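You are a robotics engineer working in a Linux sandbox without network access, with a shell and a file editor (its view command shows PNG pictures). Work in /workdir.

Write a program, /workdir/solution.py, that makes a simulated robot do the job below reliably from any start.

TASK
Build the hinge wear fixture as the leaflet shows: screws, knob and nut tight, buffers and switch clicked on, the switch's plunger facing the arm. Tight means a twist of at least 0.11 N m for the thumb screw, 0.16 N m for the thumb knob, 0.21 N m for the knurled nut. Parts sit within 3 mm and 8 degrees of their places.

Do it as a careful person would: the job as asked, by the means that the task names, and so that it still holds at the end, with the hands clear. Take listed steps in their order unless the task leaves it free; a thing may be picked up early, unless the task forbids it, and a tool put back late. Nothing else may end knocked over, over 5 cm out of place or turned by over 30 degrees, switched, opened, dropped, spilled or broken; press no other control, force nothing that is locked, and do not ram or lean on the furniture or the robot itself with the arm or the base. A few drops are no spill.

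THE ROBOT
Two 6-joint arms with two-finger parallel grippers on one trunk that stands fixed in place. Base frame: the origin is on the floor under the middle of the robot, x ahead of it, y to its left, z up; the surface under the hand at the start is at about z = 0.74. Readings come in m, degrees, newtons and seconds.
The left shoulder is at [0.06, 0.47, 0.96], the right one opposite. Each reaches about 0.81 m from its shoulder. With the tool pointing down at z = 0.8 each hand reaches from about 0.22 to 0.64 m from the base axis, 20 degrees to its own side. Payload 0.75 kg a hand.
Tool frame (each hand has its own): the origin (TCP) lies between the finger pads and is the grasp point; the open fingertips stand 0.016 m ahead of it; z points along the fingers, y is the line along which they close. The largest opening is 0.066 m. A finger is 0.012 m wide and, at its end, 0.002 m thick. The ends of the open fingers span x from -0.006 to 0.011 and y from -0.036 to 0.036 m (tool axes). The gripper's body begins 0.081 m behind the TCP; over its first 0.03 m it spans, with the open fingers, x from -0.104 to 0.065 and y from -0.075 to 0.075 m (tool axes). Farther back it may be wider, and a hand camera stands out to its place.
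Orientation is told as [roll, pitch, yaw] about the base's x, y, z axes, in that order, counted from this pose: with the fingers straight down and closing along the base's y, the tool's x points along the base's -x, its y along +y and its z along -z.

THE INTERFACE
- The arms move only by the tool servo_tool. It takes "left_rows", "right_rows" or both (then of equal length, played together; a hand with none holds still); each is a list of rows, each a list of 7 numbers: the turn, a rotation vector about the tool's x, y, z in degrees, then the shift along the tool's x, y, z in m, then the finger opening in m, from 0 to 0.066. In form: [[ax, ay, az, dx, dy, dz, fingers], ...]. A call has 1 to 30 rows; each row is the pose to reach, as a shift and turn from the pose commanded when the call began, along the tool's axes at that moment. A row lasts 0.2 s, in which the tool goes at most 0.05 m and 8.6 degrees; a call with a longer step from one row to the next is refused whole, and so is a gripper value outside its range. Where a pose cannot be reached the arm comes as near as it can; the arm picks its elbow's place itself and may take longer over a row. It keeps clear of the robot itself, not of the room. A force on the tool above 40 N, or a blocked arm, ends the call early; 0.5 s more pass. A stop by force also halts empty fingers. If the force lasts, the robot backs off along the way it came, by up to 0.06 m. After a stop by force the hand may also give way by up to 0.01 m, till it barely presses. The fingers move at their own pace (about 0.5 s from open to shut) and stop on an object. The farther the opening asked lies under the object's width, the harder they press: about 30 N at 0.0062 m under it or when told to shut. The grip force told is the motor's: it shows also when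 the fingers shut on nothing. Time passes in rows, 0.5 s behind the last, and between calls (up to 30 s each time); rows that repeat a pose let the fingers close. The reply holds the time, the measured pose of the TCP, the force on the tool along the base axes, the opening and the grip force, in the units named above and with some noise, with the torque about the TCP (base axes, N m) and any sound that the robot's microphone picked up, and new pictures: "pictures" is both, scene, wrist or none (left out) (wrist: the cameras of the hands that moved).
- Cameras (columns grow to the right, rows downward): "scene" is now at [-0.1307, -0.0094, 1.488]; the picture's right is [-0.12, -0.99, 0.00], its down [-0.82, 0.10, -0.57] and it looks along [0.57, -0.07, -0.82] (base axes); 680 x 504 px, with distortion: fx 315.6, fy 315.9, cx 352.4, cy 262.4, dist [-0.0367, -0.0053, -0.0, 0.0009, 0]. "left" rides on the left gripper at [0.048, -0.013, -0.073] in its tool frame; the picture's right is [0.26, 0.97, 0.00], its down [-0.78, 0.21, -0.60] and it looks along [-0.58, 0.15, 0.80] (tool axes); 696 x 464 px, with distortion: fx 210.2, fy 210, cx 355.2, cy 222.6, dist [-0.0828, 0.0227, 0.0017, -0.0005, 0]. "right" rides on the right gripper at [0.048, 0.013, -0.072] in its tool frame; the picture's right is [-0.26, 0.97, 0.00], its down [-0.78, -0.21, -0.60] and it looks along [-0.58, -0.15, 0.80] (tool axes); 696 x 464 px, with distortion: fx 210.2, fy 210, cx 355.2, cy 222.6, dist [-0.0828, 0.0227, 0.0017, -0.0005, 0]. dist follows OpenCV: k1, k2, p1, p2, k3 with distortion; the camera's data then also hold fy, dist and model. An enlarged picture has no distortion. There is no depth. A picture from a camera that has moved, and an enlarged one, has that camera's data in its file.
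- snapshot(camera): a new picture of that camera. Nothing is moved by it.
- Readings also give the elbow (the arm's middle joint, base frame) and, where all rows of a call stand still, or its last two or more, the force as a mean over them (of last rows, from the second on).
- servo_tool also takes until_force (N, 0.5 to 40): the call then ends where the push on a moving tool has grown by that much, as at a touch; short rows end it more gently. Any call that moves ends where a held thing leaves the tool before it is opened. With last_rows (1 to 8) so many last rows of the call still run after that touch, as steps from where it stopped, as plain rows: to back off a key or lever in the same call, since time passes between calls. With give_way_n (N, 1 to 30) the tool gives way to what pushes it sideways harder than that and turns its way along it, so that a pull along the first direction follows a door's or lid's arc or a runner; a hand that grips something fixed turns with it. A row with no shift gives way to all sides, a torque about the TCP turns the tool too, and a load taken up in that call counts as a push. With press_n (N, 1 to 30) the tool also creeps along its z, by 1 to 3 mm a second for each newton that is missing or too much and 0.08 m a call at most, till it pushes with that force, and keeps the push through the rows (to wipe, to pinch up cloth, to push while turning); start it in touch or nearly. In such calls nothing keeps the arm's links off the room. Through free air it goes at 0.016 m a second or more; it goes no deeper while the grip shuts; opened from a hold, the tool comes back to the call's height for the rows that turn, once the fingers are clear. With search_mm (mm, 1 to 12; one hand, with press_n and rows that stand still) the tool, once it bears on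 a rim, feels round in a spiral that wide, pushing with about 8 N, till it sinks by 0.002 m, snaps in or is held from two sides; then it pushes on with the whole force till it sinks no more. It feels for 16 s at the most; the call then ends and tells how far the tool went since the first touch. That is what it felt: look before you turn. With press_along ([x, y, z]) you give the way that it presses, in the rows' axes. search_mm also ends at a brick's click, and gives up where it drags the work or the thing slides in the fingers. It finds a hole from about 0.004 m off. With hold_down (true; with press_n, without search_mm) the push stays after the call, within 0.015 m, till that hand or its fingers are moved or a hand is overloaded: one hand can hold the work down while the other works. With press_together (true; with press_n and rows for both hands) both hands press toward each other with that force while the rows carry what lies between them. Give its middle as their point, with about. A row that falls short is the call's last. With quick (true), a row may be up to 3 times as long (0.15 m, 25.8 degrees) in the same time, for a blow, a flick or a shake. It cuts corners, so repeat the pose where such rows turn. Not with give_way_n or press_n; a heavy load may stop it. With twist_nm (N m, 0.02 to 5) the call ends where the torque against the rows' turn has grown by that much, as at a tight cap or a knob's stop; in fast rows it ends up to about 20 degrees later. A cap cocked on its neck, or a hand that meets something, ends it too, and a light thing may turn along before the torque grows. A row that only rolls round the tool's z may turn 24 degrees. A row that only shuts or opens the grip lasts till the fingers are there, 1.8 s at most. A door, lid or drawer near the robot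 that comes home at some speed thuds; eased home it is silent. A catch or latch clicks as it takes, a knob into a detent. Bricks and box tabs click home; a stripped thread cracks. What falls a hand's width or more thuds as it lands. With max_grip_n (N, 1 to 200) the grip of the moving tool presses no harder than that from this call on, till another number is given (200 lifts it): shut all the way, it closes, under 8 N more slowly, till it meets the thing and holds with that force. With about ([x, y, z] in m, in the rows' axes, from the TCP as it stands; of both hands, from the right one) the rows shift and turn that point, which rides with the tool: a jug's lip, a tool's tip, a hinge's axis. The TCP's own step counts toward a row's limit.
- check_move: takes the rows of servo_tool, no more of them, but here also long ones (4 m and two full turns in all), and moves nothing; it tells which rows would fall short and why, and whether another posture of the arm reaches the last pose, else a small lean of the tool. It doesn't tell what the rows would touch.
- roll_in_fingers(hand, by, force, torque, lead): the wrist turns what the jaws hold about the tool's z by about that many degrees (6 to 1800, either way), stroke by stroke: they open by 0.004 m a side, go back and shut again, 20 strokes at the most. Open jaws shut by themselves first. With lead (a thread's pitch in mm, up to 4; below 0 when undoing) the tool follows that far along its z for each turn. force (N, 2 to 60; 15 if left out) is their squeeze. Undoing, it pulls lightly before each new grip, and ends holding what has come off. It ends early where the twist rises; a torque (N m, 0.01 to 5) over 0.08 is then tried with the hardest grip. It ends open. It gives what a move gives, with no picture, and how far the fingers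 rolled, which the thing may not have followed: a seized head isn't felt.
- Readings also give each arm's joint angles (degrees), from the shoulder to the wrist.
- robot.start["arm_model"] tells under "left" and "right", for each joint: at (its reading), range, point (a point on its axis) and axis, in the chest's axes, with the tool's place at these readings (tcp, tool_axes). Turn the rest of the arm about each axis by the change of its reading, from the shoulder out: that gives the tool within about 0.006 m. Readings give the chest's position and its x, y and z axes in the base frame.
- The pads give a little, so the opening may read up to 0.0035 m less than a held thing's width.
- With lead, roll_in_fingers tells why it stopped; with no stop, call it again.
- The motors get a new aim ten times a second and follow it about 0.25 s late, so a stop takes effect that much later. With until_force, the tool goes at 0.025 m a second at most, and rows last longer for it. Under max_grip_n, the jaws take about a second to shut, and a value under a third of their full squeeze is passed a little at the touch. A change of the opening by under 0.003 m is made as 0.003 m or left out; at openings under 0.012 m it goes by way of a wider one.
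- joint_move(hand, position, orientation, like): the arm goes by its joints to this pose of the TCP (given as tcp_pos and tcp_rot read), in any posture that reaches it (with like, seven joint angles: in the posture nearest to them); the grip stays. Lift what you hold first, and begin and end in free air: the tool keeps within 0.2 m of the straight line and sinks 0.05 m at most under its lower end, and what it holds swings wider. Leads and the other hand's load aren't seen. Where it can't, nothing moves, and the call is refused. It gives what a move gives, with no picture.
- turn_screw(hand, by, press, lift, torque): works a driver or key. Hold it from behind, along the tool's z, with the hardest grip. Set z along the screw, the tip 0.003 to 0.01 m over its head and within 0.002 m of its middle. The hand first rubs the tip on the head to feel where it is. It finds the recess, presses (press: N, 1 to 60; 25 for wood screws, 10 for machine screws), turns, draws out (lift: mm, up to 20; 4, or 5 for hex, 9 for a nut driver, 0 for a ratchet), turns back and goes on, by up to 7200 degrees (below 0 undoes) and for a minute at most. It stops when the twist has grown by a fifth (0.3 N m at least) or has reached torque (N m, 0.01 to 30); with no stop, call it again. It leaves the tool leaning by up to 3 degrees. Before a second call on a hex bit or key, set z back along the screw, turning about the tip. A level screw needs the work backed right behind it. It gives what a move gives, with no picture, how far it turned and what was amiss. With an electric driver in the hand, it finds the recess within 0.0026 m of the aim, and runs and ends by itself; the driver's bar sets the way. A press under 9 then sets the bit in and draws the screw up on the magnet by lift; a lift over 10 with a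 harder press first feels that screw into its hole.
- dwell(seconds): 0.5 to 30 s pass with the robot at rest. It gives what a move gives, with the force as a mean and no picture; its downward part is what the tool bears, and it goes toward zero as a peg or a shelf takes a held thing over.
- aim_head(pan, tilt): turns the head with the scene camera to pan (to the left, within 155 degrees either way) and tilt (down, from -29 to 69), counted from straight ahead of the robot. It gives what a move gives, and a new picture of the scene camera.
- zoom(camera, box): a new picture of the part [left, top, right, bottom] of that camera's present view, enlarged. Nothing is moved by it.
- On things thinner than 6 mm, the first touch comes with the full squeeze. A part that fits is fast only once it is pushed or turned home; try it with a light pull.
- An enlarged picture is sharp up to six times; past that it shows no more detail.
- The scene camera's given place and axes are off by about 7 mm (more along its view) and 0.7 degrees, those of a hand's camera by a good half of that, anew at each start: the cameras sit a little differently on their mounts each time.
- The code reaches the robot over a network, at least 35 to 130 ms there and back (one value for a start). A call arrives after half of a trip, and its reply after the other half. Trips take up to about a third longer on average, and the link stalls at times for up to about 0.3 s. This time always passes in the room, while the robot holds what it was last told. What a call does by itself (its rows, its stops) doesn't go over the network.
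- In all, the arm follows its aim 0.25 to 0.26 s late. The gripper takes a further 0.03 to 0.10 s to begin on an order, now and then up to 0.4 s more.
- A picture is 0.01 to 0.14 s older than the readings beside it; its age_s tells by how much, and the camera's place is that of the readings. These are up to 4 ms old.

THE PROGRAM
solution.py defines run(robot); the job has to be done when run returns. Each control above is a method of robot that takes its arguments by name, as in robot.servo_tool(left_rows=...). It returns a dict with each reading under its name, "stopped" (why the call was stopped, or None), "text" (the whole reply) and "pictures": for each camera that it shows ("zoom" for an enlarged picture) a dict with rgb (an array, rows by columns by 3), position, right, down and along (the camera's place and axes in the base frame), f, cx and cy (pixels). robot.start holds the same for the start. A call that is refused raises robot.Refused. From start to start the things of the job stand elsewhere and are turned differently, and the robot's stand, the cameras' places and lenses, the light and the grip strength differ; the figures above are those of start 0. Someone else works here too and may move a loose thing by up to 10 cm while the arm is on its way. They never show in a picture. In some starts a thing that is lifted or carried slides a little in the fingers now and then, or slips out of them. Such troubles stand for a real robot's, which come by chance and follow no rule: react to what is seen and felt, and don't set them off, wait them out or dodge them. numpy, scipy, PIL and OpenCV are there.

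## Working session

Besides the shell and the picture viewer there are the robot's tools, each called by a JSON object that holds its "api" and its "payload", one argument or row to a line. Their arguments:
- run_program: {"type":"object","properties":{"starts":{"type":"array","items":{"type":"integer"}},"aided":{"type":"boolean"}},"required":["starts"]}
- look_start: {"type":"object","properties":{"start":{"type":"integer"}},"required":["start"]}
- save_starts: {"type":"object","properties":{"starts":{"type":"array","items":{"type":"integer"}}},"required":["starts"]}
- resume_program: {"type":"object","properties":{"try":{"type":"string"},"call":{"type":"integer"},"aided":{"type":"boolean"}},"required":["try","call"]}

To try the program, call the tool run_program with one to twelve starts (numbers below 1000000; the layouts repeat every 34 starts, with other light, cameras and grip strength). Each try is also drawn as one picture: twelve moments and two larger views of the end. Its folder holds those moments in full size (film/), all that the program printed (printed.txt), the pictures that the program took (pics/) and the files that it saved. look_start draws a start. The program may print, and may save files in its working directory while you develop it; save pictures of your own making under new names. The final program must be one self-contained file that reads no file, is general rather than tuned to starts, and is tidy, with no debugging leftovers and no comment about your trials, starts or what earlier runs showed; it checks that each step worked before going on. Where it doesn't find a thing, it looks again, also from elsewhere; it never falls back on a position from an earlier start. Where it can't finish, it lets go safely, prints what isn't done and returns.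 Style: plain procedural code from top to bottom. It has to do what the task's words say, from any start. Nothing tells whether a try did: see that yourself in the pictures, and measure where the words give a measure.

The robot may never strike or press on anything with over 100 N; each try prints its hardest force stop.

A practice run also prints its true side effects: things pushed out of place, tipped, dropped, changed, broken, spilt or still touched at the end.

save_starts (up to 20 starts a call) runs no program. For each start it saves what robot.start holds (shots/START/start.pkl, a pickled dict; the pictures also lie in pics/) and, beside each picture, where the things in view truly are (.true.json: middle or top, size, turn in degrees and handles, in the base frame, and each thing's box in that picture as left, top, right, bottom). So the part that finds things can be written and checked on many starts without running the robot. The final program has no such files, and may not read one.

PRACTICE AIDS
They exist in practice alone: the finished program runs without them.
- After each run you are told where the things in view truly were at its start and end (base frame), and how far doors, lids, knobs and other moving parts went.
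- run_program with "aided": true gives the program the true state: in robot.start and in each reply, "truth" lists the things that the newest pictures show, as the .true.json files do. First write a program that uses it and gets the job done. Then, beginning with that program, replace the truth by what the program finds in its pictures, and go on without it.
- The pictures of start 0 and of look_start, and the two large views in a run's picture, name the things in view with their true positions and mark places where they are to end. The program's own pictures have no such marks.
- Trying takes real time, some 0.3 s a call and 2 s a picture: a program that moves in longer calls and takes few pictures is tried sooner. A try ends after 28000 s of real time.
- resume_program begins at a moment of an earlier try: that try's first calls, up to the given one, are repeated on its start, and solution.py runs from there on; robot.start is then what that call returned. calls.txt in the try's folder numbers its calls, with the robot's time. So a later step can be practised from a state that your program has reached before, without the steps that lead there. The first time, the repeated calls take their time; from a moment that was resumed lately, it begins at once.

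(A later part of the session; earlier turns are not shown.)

{"api": "run_program", "payload": {
  "starts": [92,105,106,107,108,109]
}}

```text
start 92: the program ran to its end; ended at 2915 s after 1633 calls; force stops 0; side effects: none; picture: runs/056_start92/film.png
truly, at the start (base frame, m): hinge fixture middle [0.505, 0.15, 0.775], turned -90.0 degrees; pin bracket middle [0.508, 0.528, 0.782], turned -15.0 degrees; thrust washer middle [0.37, 0.545, 0.758], turned -90.0 degrees; thrust bearing middle [0.51, 0.443, 0.747], turned -18.0 degrees; door arm middle [0.349, 0.142, 0.772], turned -84.0 degrees; flanged bush middle [0.417, 0.508, 0.757], turned -168.0 degrees; spacer sleeve middle [0.557, 0.41, 0.75], turned 48.0 degrees; top washer middle [0.37, 0.485, 0.758], turned -90.0 degrees; black load disc middle [0.525, -0.063, 0.746], turned -95.0 degrees; silver load disc middle [0.596, -0.259, 0.746], turned 67.0 degrees; gold load disc middle [0.39, -0.128, 0.746], turned -74.0 degrees; thumb screw middle [0.32, 0.552, 0.749], turned 48.0 degrees; thumb screw middle [0.279, 0.146, 0.749], turned -156.0 degrees; thumb knob middle [0.331, 0.622, 0.748], turned 92.0 degrees; knurled nut middle [0.646, -0.095, 0.748], turned 119.0 degrees; count switch middle [0.319, -0.077, 0.753], turned 77.0 degrees
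truly, at the end (base frame, m): hinge fixture middle [0.46, 0.152, 0.775], turned -90.0 degrees; pin bracket middle [0.46, 0.248, 0.822], turned -91.0 degrees; thrust washer middle [0.461, 0.226, 0.787], turned -130.0 degrees; door arm middle [0.46, 0.143, 0.836], turned -91.0 degrees; flanged bush middle [0.461, 0.227, 0.814], turned -69.0 degrees; spacer sleeve middle [0.461, 0.227, 0.833], turned 14.0 degrees; top washer middle [0.46, 0.227, 0.845], turned 126.0 degrees; black load disc middle [0.458, 0.068, 0.821], turned -85.0 degrees; silver load disc middle [0.458, 0.068, 0.833], turned 163.0 degrees; gold load disc middle [0.458, 0.068, 0.845], turned 29.0 degrees; thumb screw middle [0.481, 0.275, 0.787], turned 54.0 degrees; thumb screw middle [0.441, 0.275, 0.787], turned 90.0 degrees; thumb knob middle [0.46, 0.226, 0.856], turned -54.0 degrees; knurled nut middle [0.459, 0.068, 0.859], turned -167.0 degrees; count switch middle [0.507, 0.132, 0.8], turned -91.0 degrees; stop buffer middle [0.509, 0.023, 0.807], turned 156.0 degrees
Setback: stopped in row 6 (right hand): the held thing left the tool; the commanded pose is now the measured one
Setback: the nut does not go on

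start 105: the program ran to its end; ended at 2470 s after 1384 calls; force stops 0; side effects: none; picture: runs/056_start105/film.png
truly, at the start (base frame, m): hinge fixture middle [0.505, -0.05, 0.775], turned -90.0 degrees; pin bracket middle [0.571, 0.281, 0.782], turned -108.0 degrees; thrust washer middle [0.398, 0.396, 0.758], turned -84.0 degrees; thrust bearing middle [0.37, 0.133, 0.747], turned -116.0 degrees; door arm middle [0.346, -0.032, 0.772], turned -95.0 degrees; flanged bush middle [0.462, 0.211, 0.757], turned 135.0 degrees; spacer sleeve middle [0.33, 0.261, 0.75], turned 84.0 degrees; top washer middle [0.404, 0.336, 0.758], turned -84.0 degrees; black load disc middle [0.45, -0.49, 0.746], turned 99.0 degrees; silver load disc middle [0.625, -0.305, 0.746], turned -96.0 degrees; gold load disc middle [0.593, -0.543, 0.746], turned 131.0 degrees; thumb screw middle [0.291, 0.401, 0.749], turned 107.0 degrees; thumb screw middle [0.319, 0.2, 0.749], turned -175.0 degrees; thumb knob middle [0.597, 0.192, 0.748], turned 56.0 degrees; knurled nut middle [0.42, -0.256, 0.748], turned -74.0 degrees; count switch middle [0.528, -0.287, 0.753], turned 178.0 degrees
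truly, at the end (base frame, m): hinge fixture middle [0.402, -0.035, 0.775], turned -92.0 degrees; pin bracket middle [0.405, 0.062, 0.822], turned -92.0 degrees; thrust washer middle [0.404, 0.04, 0.787], turned 11.0 degrees; thrust bearing middle [0.405, 0.04, 0.796], turned 35.0 degrees; door arm middle [0.403, -0.044, 0.836], turned -92.0 degrees; flanged bush middle [0.405, 0.04, 0.814], turned -115.0 degrees; spacer sleeve middle [0.405, 0.04, 0.833], turned 111.0 degrees; top washer middle [0.405, 0.04, 0.845], turned -55.0 degrees; black load disc middle [0.399, -0.119, 0.821], turned -128.0 degrees; silver load disc middle [0.4, -0.119, 0.833], turned -39.0 degrees; gold load disc middle [0.4, -0.118, 0.845], turned 68.0 degrees; thumb screw middle [0.426, 0.088, 0.787], turned -16.0 degrees; thumb screw middle [0.386, 0.089, 0.787], turned -154.0 degrees; thumb knob middle [0.405, 0.04, 0.856], turned 78.0 degrees; knurled nut middle [0.399, -0.118, 0.859], turned -92.0 degrees; count switch middle [0.449, -0.056, 0.8], turned -91.0 degrees

start 106: the program ran to its end; ended at 2538 s after 1375 calls; force stops 1, the hardest at 40 N; side effects: none; picture: runs/056_start106/film.png
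truly, at the start (base frame, m): hinge fixture middle [0.56, 0.063, 0.775], turned 90.0 degrees; pin bracket middle [0.712, 0.268, 0.782], turned -105.0 degrees; thrust washer middle [0.417, 0.484, 0.758], turned -89.0 degrees; thrust bearing middle [0.605, 0.53, 0.747], turned 20.0 degrees; door arm middle [0.426, 0.127, 0.772], turned -80.0 degrees; flanged bush middle [0.607, 0.286, 0.749], turned -48.0 degrees; spacer sleeve middle [0.452, 0.567, 0.75], turned -79.0 degrees; top washer middle [0.418, 0.424, 0.758], turned -89.0 degrees; black load disc middle [0.536, -0.441, 0.746], turned -170.0 degrees; silver load disc middle [0.403, -0.198, 0.746], turned 45.0 degrees; gold load disc middle [0.441, -0.12, 0.746], turned -108.0 degrees; thumb screw middle [0.561, 0.478, 0.749], turned 131.0 degrees; thumb screw middle [0.334, 0.383, 0.749], turned 59.0 degrees; thumb knob middle [0.546, 0.343, 0.748], turned -47.0 degrees; knurled nut middle [0.404, -0.047, 0.748], turned 88.0 degrees; count switch middle [0.341, 0.031, 0.753], turned -43.0 degrees
truly, at the end (base frame, m): hinge fixture middle [0.402, 0.064, 0.775], turned 92.0 degrees; pin bracket middle [0.405, -0.033, 0.822], turned 92.0 degrees; thrust washer middle [0.405, -0.011, 0.787], turned -97.0 degrees; thrust bearing middle [0.405, -0.011, 0.796], turned 38.0 degrees; door arm middle [0.401, 0.075, 0.836], turned 91.0 degrees; flanged bush middle [0.404, -0.011, 0.814], turned -66.0 degrees; spacer sleeve middle [0.404, -0.011, 0.833], turned 53.0 degrees; top washer middle [0.404, -0.011, 0.845], turned 170.0 degrees; black load disc middle [0.4, 0.151, 0.821], turned 164.0 degrees; silver load disc middle [0.4, 0.151, 0.833], turned -11.0 degrees; gold load disc middle [0.4, 0.15, 0.845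], turned -165.0 degrees; thumb screw middle [0.387, -0.06, 0.787], turned 163.0 degrees; thumb screw middle [0.427, -0.058, 0.787], turned 160.0 degrees; thumb knob middle [0.405, -0.011, 0.856], turned 137.0 degrees; knurled nut middle [0.4, 0.15, 0.859], turned 148.0 degrees; count switch middle [0.355, 0.082, 0.8], turned 92.0 degrees
Setback: the nut is not where it was

start 107: the program ran to its end; ended at 2322 s after 1257 calls; force stops 1, the hardest at 40 N; side effects: none; picture: runs/056_start107/film.png
truly, at the start (base frame, m): hinge fixture middle [0.505, 0.0, 0.775], turned -90.0 degrees; pin bracket middle [0.536, 0.248, 0.782], turned -73.0 degrees; thrust washer middle [0.376, 0.403, 0.758], turned -90.0 degrees; thrust bearing middle [0.688, 0.252, 0.747], turned -93.0 degrees; door arm middle [0.378, -0.006, 0.772], turned 100.0 degrees; flanged bush middle [0.516, 0.336, 0.749], turned 4.0 degrees; spacer sleeve middle [0.316, 0.2, 0.75], turned -91.0 degrees; top washer middle [0.377, 0.343, 0.758], turned -90.0 degrees; black load disc middle [0.36, -0.187, 0.746], turned 130.0 degrees; silver load disc middle [0.523, -0.507, 0.746], turned 37.0 degrees; gold load disc middle [0.633, -0.226, 0.746], turned 53.0 degrees; thumb screw middle [0.308, 0.023, 0.749], turned -134.0 degrees; thumb screw middle [0.63, 0.181, 0.749], turned 57.0 degrees; thumb knob middle [0.634, -0.066, 0.748], turned -73.0 degrees; knurled nut middle [0.622, -0.15, 0.748], turned 40.0 degrees; count switch middle [0.449, -0.359, 0.753], turned 47.0 degrees
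truly, at the end (base frame, m): hinge fixture middle [0.432, 0.005, 0.775], turned -91.0 degrees; pin bracket middle [0.434, 0.102, 0.822], turned -92.0 degrees; thrust washer middle [0.433, 0.08, 0.787], turned 7.0 degrees; thrust bearing middle [0.434, 0.081, 0.796], turned -154.0 degrees; door arm middle [0.432, -0.004, 0.836], turned -92.0 degrees; flanged bush middle [0.434, 0.081, 0.814], turned 107.0 degrees; spacer sleeve middle [0.434, 0.08, 0.833], turned -154.0 degrees; top washer middle [0.434, 0.08, 0.845], turned -167.0 degrees; black load disc middle [0.43, -0.08, 0.821], turned 9.0 degrees; silver load disc middle [0.43, -0.08, 0.833], turned -8.0 degrees; gold load disc middle [0.43, -0.08, 0.845], turned -28.0 degrees; thumb screw middle [0.415, 0.129, 0.787], turned 176.0 degrees; thumb screw middle [0.455, 0.128, 0.787], turned 19.0 degrees; thumb knob middle [0.434, 0.08, 0.856], turned -85.0 degrees; knurled nut middle [0.43, -0.079, 0.859], turned -21.0 degrees; count switch middle [0.479, -0.016, 0.8], turned -91.0 degrees

start 108: the program ran to its end; ended at 2334 s after 1301 calls; force stops 0; side effects: none; picture: runs/056_start108/film.png
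truly, at the start (base frame, m): hinge fixture middle [0.555, 0.0, 0.775], turned -90.0 degrees; pin bracket middle [0.69, 0.229, 0.782], turned -76.0 degrees; thrust washer middle [0.414, 0.404, 0.758], turned -94.0 degrees; thrust bearing middle [0.543, 0.222, 0.747], turned 148.0 degrees; door arm middle [0.376, -0.07, 0.772], turned -99.0 degrees; flanged bush middle [0.621, 0.286, 0.749], turned 62.0 degrees; spacer sleeve middle [0.345, 0.337, 0.75], turned 96.0 degrees; top washer middle [0.409, 0.344, 0.758], turned -94.0 degrees; black load disc middle [0.592, -0.295, 0.746], turned -113.0 degrees; silver load disc middle [0.564, -0.45, 0.746], turned 142.0 degrees; gold load disc middle [0.466, -0.313, 0.746], turned 60.0 degrees; thumb screw middle [0.567, 0.325, 0.749], turned -100.0 degrees; thumb screw middle [0.335, 0.161, 0.749], turned 50.0 degrees; thumb knob middle [0.445, -0.095, 0.748], turned -89.0 degrees; knurled nut middle [0.631, -0.214, 0.748], turned 128.0 degrees; count switch middle [0.479, -0.451, 0.753], turned 111.0 degrees
truly, at the end (base frame, m): hinge fixture middle [0.42, 0.004, 0.775], turned -91.0 degrees; pin bracket middle [0.422, 0.101, 0.822], turned -91.0 degrees; thrust washer middle [0.422, 0.079, 0.787], turned 114.0 degrees; thrust bearing middle [0.422, 0.078, 0.796], turned -154.0 degrees; door arm middle [0.42, -0.006, 0.836], turned -91.0 degrees; flanged bush middle [0.421, 0.078, 0.814], turned 84.0 degrees; spacer sleeve middle [0.421, 0.079, 0.833], turned 35.0 degrees; top washer middle [0.421, 0.079, 0.845], turned -27.0 degrees; black load disc middle [0.418, -0.081, 0.821], turned 80.0 degrees; silver load disc middle [0.418, -0.082, 0.833], turned -136.0 degrees; gold load disc middle [0.418, -0.082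, 0.845], turned 53.0 degrees; thumb screw middle [0.403, 0.127, 0.787], turned 153.0 degrees; thumb screw middle [0.443, 0.126, 0.787], turned 35.0 degrees; thumb knob middle [0.421, 0.079, 0.856], turned 121.0 degrees; knurled nut middle [0.418, -0.081, 0.859], turned 21.0 degrees; count switch middle [0.467, -0.017, 0.8], turned -91.0 degrees
Setback: the knob is not where it was

start 109: the program ran to its end; ended at 2761 s after 1485 calls; force stops 0; side effects: none; picture: runs/056_start109/film.png
truly, at the start (base frame, m): hinge fixture middle [0.571, 0.05, 0.775], turned 102.0 degrees; pin bracket middle [0.579, 0.307, 0.782], turned 103.0 degrees; thrust washer middle [0.357, 0.51, 0.758], turned -92.0 degrees; thrust bearing middle [0.34, 0.575, 0.747], turned -164.0 degrees; door arm middle [0.388, 0.141, 0.772], turned 109.0 degrees; flanged bush middle [0.581, 0.47, 0.749], turned 62.0 degrees; spacer sleeve middle [0.288, 0.454, 0.75], turned -24.0 degrees; top washer middle [0.354, 0.45, 0.758], turned -92.0 degrees; black load disc middle [0.403, -0.15, 0.746], turned 100.0 degrees; silver load disc middle [0.609, -0.171, 0.746], turned 56.0 degrees; gold load disc middle [0.324, -0.085, 0.746], turned -42.0 degrees; thumb screw middle [0.314, 0.377, 0.754], turned 82.0 degrees; thumb screw middle [0.291, 0.061, 0.749], turned 89.0 degrees; thumb knob middle [0.487, 0.411, 0.748], turned -80.0 degrees; knurled nut middle [0.549, -0.292, 0.748], turned 57.0 degrees; count switch middle [0.478, -0.305, 0.753], turned 144.0 degrees
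truly, at the end (base frame, m): hinge fixture middle [0.415, 0.048, 0.775], turned 92.0 degrees; pin bracket middle [0.418, -0.049, 0.822], turned 92.0 degrees; thrust washer middle [0.417, -0.028, 0.787], turned -22.0 degrees; thrust bearing middle [0.417, -0.028, 0.796], turned 13.0 degrees; door arm middle [0.414, 0.058, 0.836], turned 91.0 degrees; flanged bush middle [0.416, -0.027, 0.814], turned 113.0 degrees; spacer sleeve middle [0.416, -0.027, 0.833], turned 140.0 degrees; top washer middle [0.416, -0.027, 0.845], turned -36.0 degrees; black load disc middle [0.412, 0.133, 0.821], turned -4.0 degrees; silver load disc middle [0.412, 0.133, 0.833], turned 131.0 degrees; gold load disc middle [0.412, 0.133, 0.845], turned -177.0 degrees; thumb screw middle [0.399, -0.075, 0.787], turned 106.0 degrees; thumb screw middle [0.439, -0.074, 0.787], turned -75.0 degrees; thumb knob middle [0.417, -0.027, 0.856], turned -76.0 degrees; knurled nut middle [0.412, 0.133, 0.859], turned 150.0 degrees; count switch middle [0.367, 0.067, 0.8], turned 92.0 degrees
Setback: the bracket does not sit on its seat
```

```bash
cd /workdir; for d in runs/056_*; do echo "== $d"; cat $d/printed.txt; done
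```

```text
== runs/056_start105
== runs/056_start106
Setback: the nut is not where it was
== runs/056_start107
== runs/056_start108
Setback: the knob is not where it was
== runs/056_start109
Setback: the bracket does not sit on its seat
== runs/056_start92
Setback: stopped in row 6 (right hand): the held thing left the tool; the commanded pose is now the measured one
Setback: the nut does not go on
```

```bash
cd /workdir; cmp solution.py bak/solution_056.py && cmp solution.py runs/056_start109/solution.py && echo "solution.py is the file of run 056"; python - <<'EOF'
import cv2,numpy as np
runs=['054_start98','054_start99','054_start100','054_start101','054_start104','056_start92','056_start105','056_start106','056_start107','056_start108','056_start109']
out=[]
for r in runs:
    im=cv2.imread(f'runs/{r}/film.png'); h,w=im.shape[:2]
    c=im[int(h*0.6):]; c=cv2.resize(c,(980,int(c.shape[0]*980/w)),interpolation=cv2.INTER_AREA)
    cv2.putText(c,r,(5,22),0,0.7,(255,0,255),2); out.append(c)
print(im.shape)
out.insert(5,0*out[0])
for k,n in ((0,'a'),(6,'b')):
    cv2.imwrite(f'/tmp/end_{n}.png',np.vstack([np.hstack(out[i:i+2]) for i in range(k,k+6,2)]))
EOF
```

```text
solution.py is the file of run 056
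(1000, 1280, 3)
```

View /tmp/end_b.png

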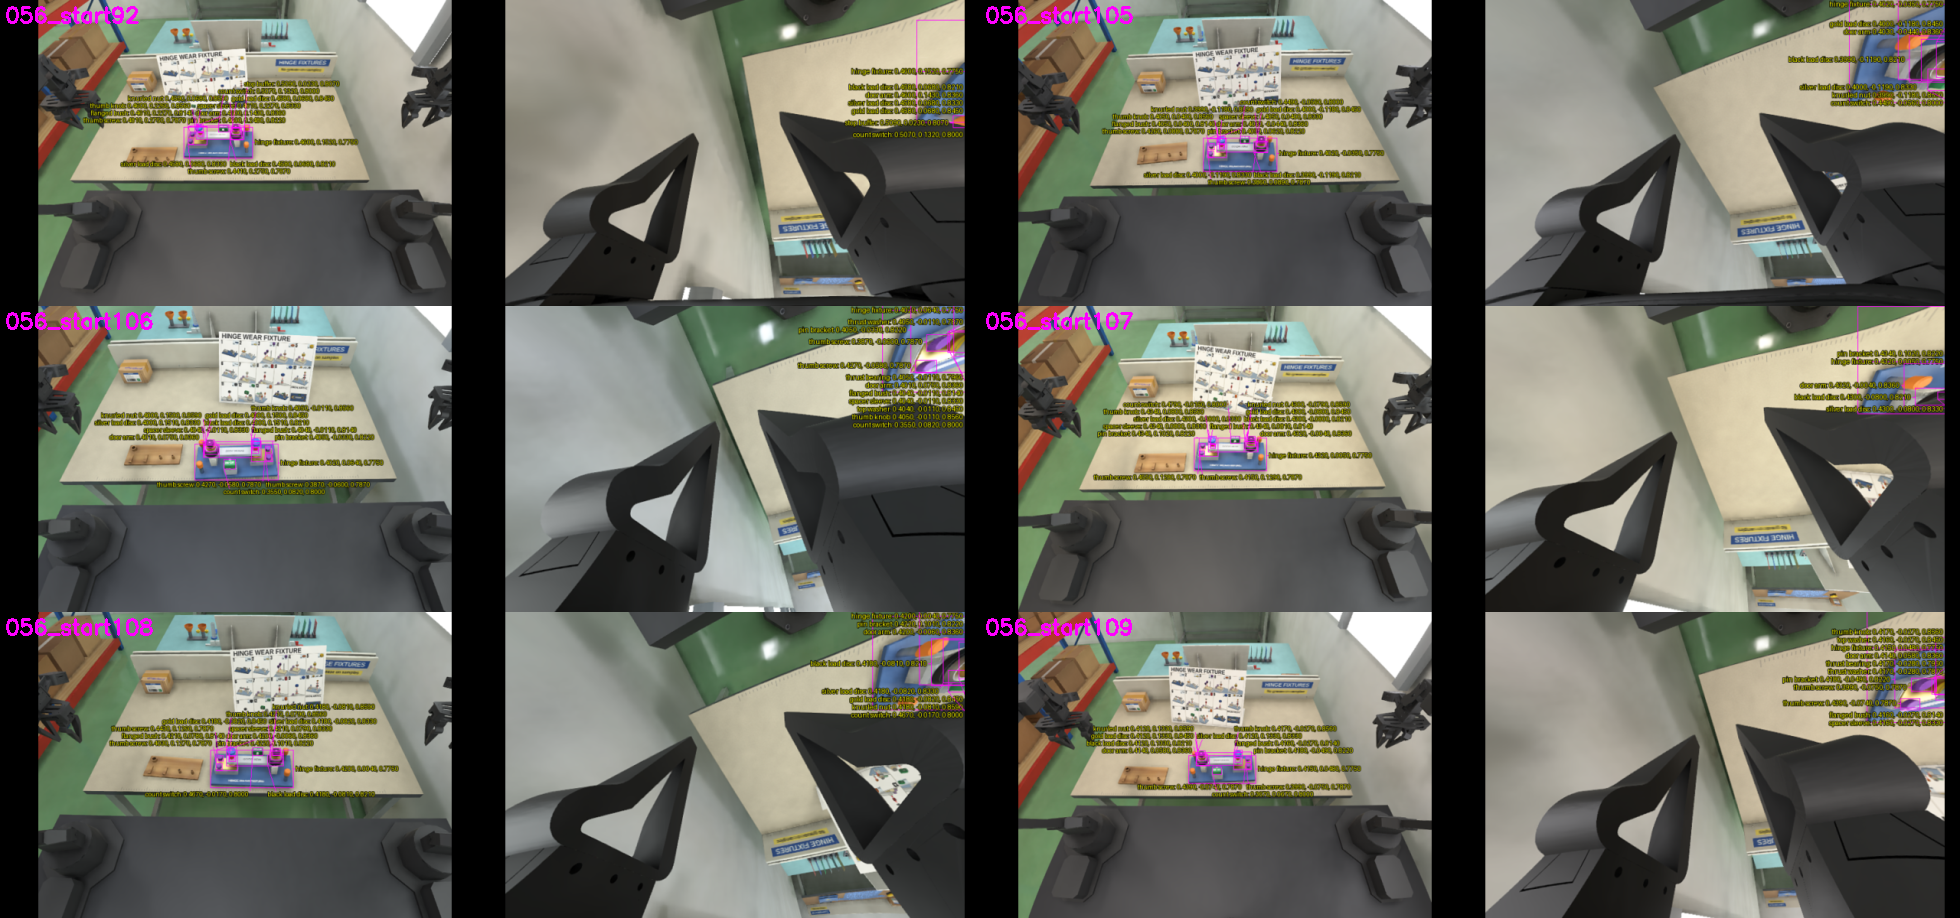

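View /tmp/end_a.png

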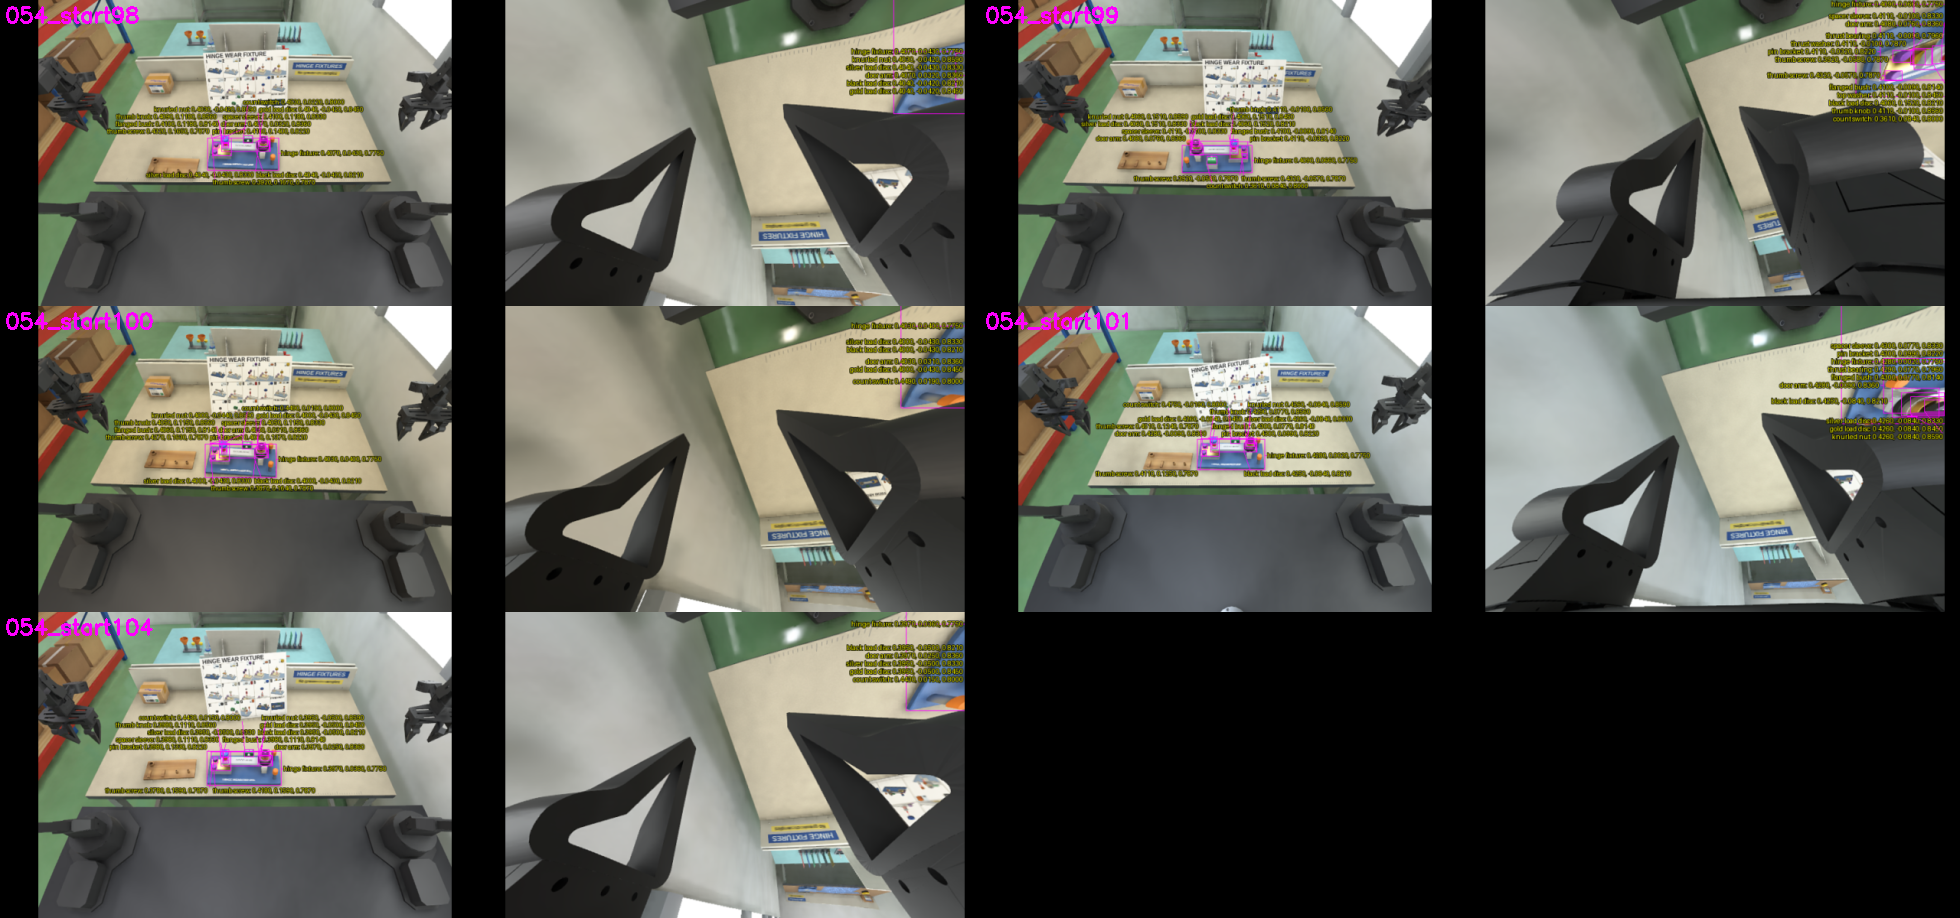

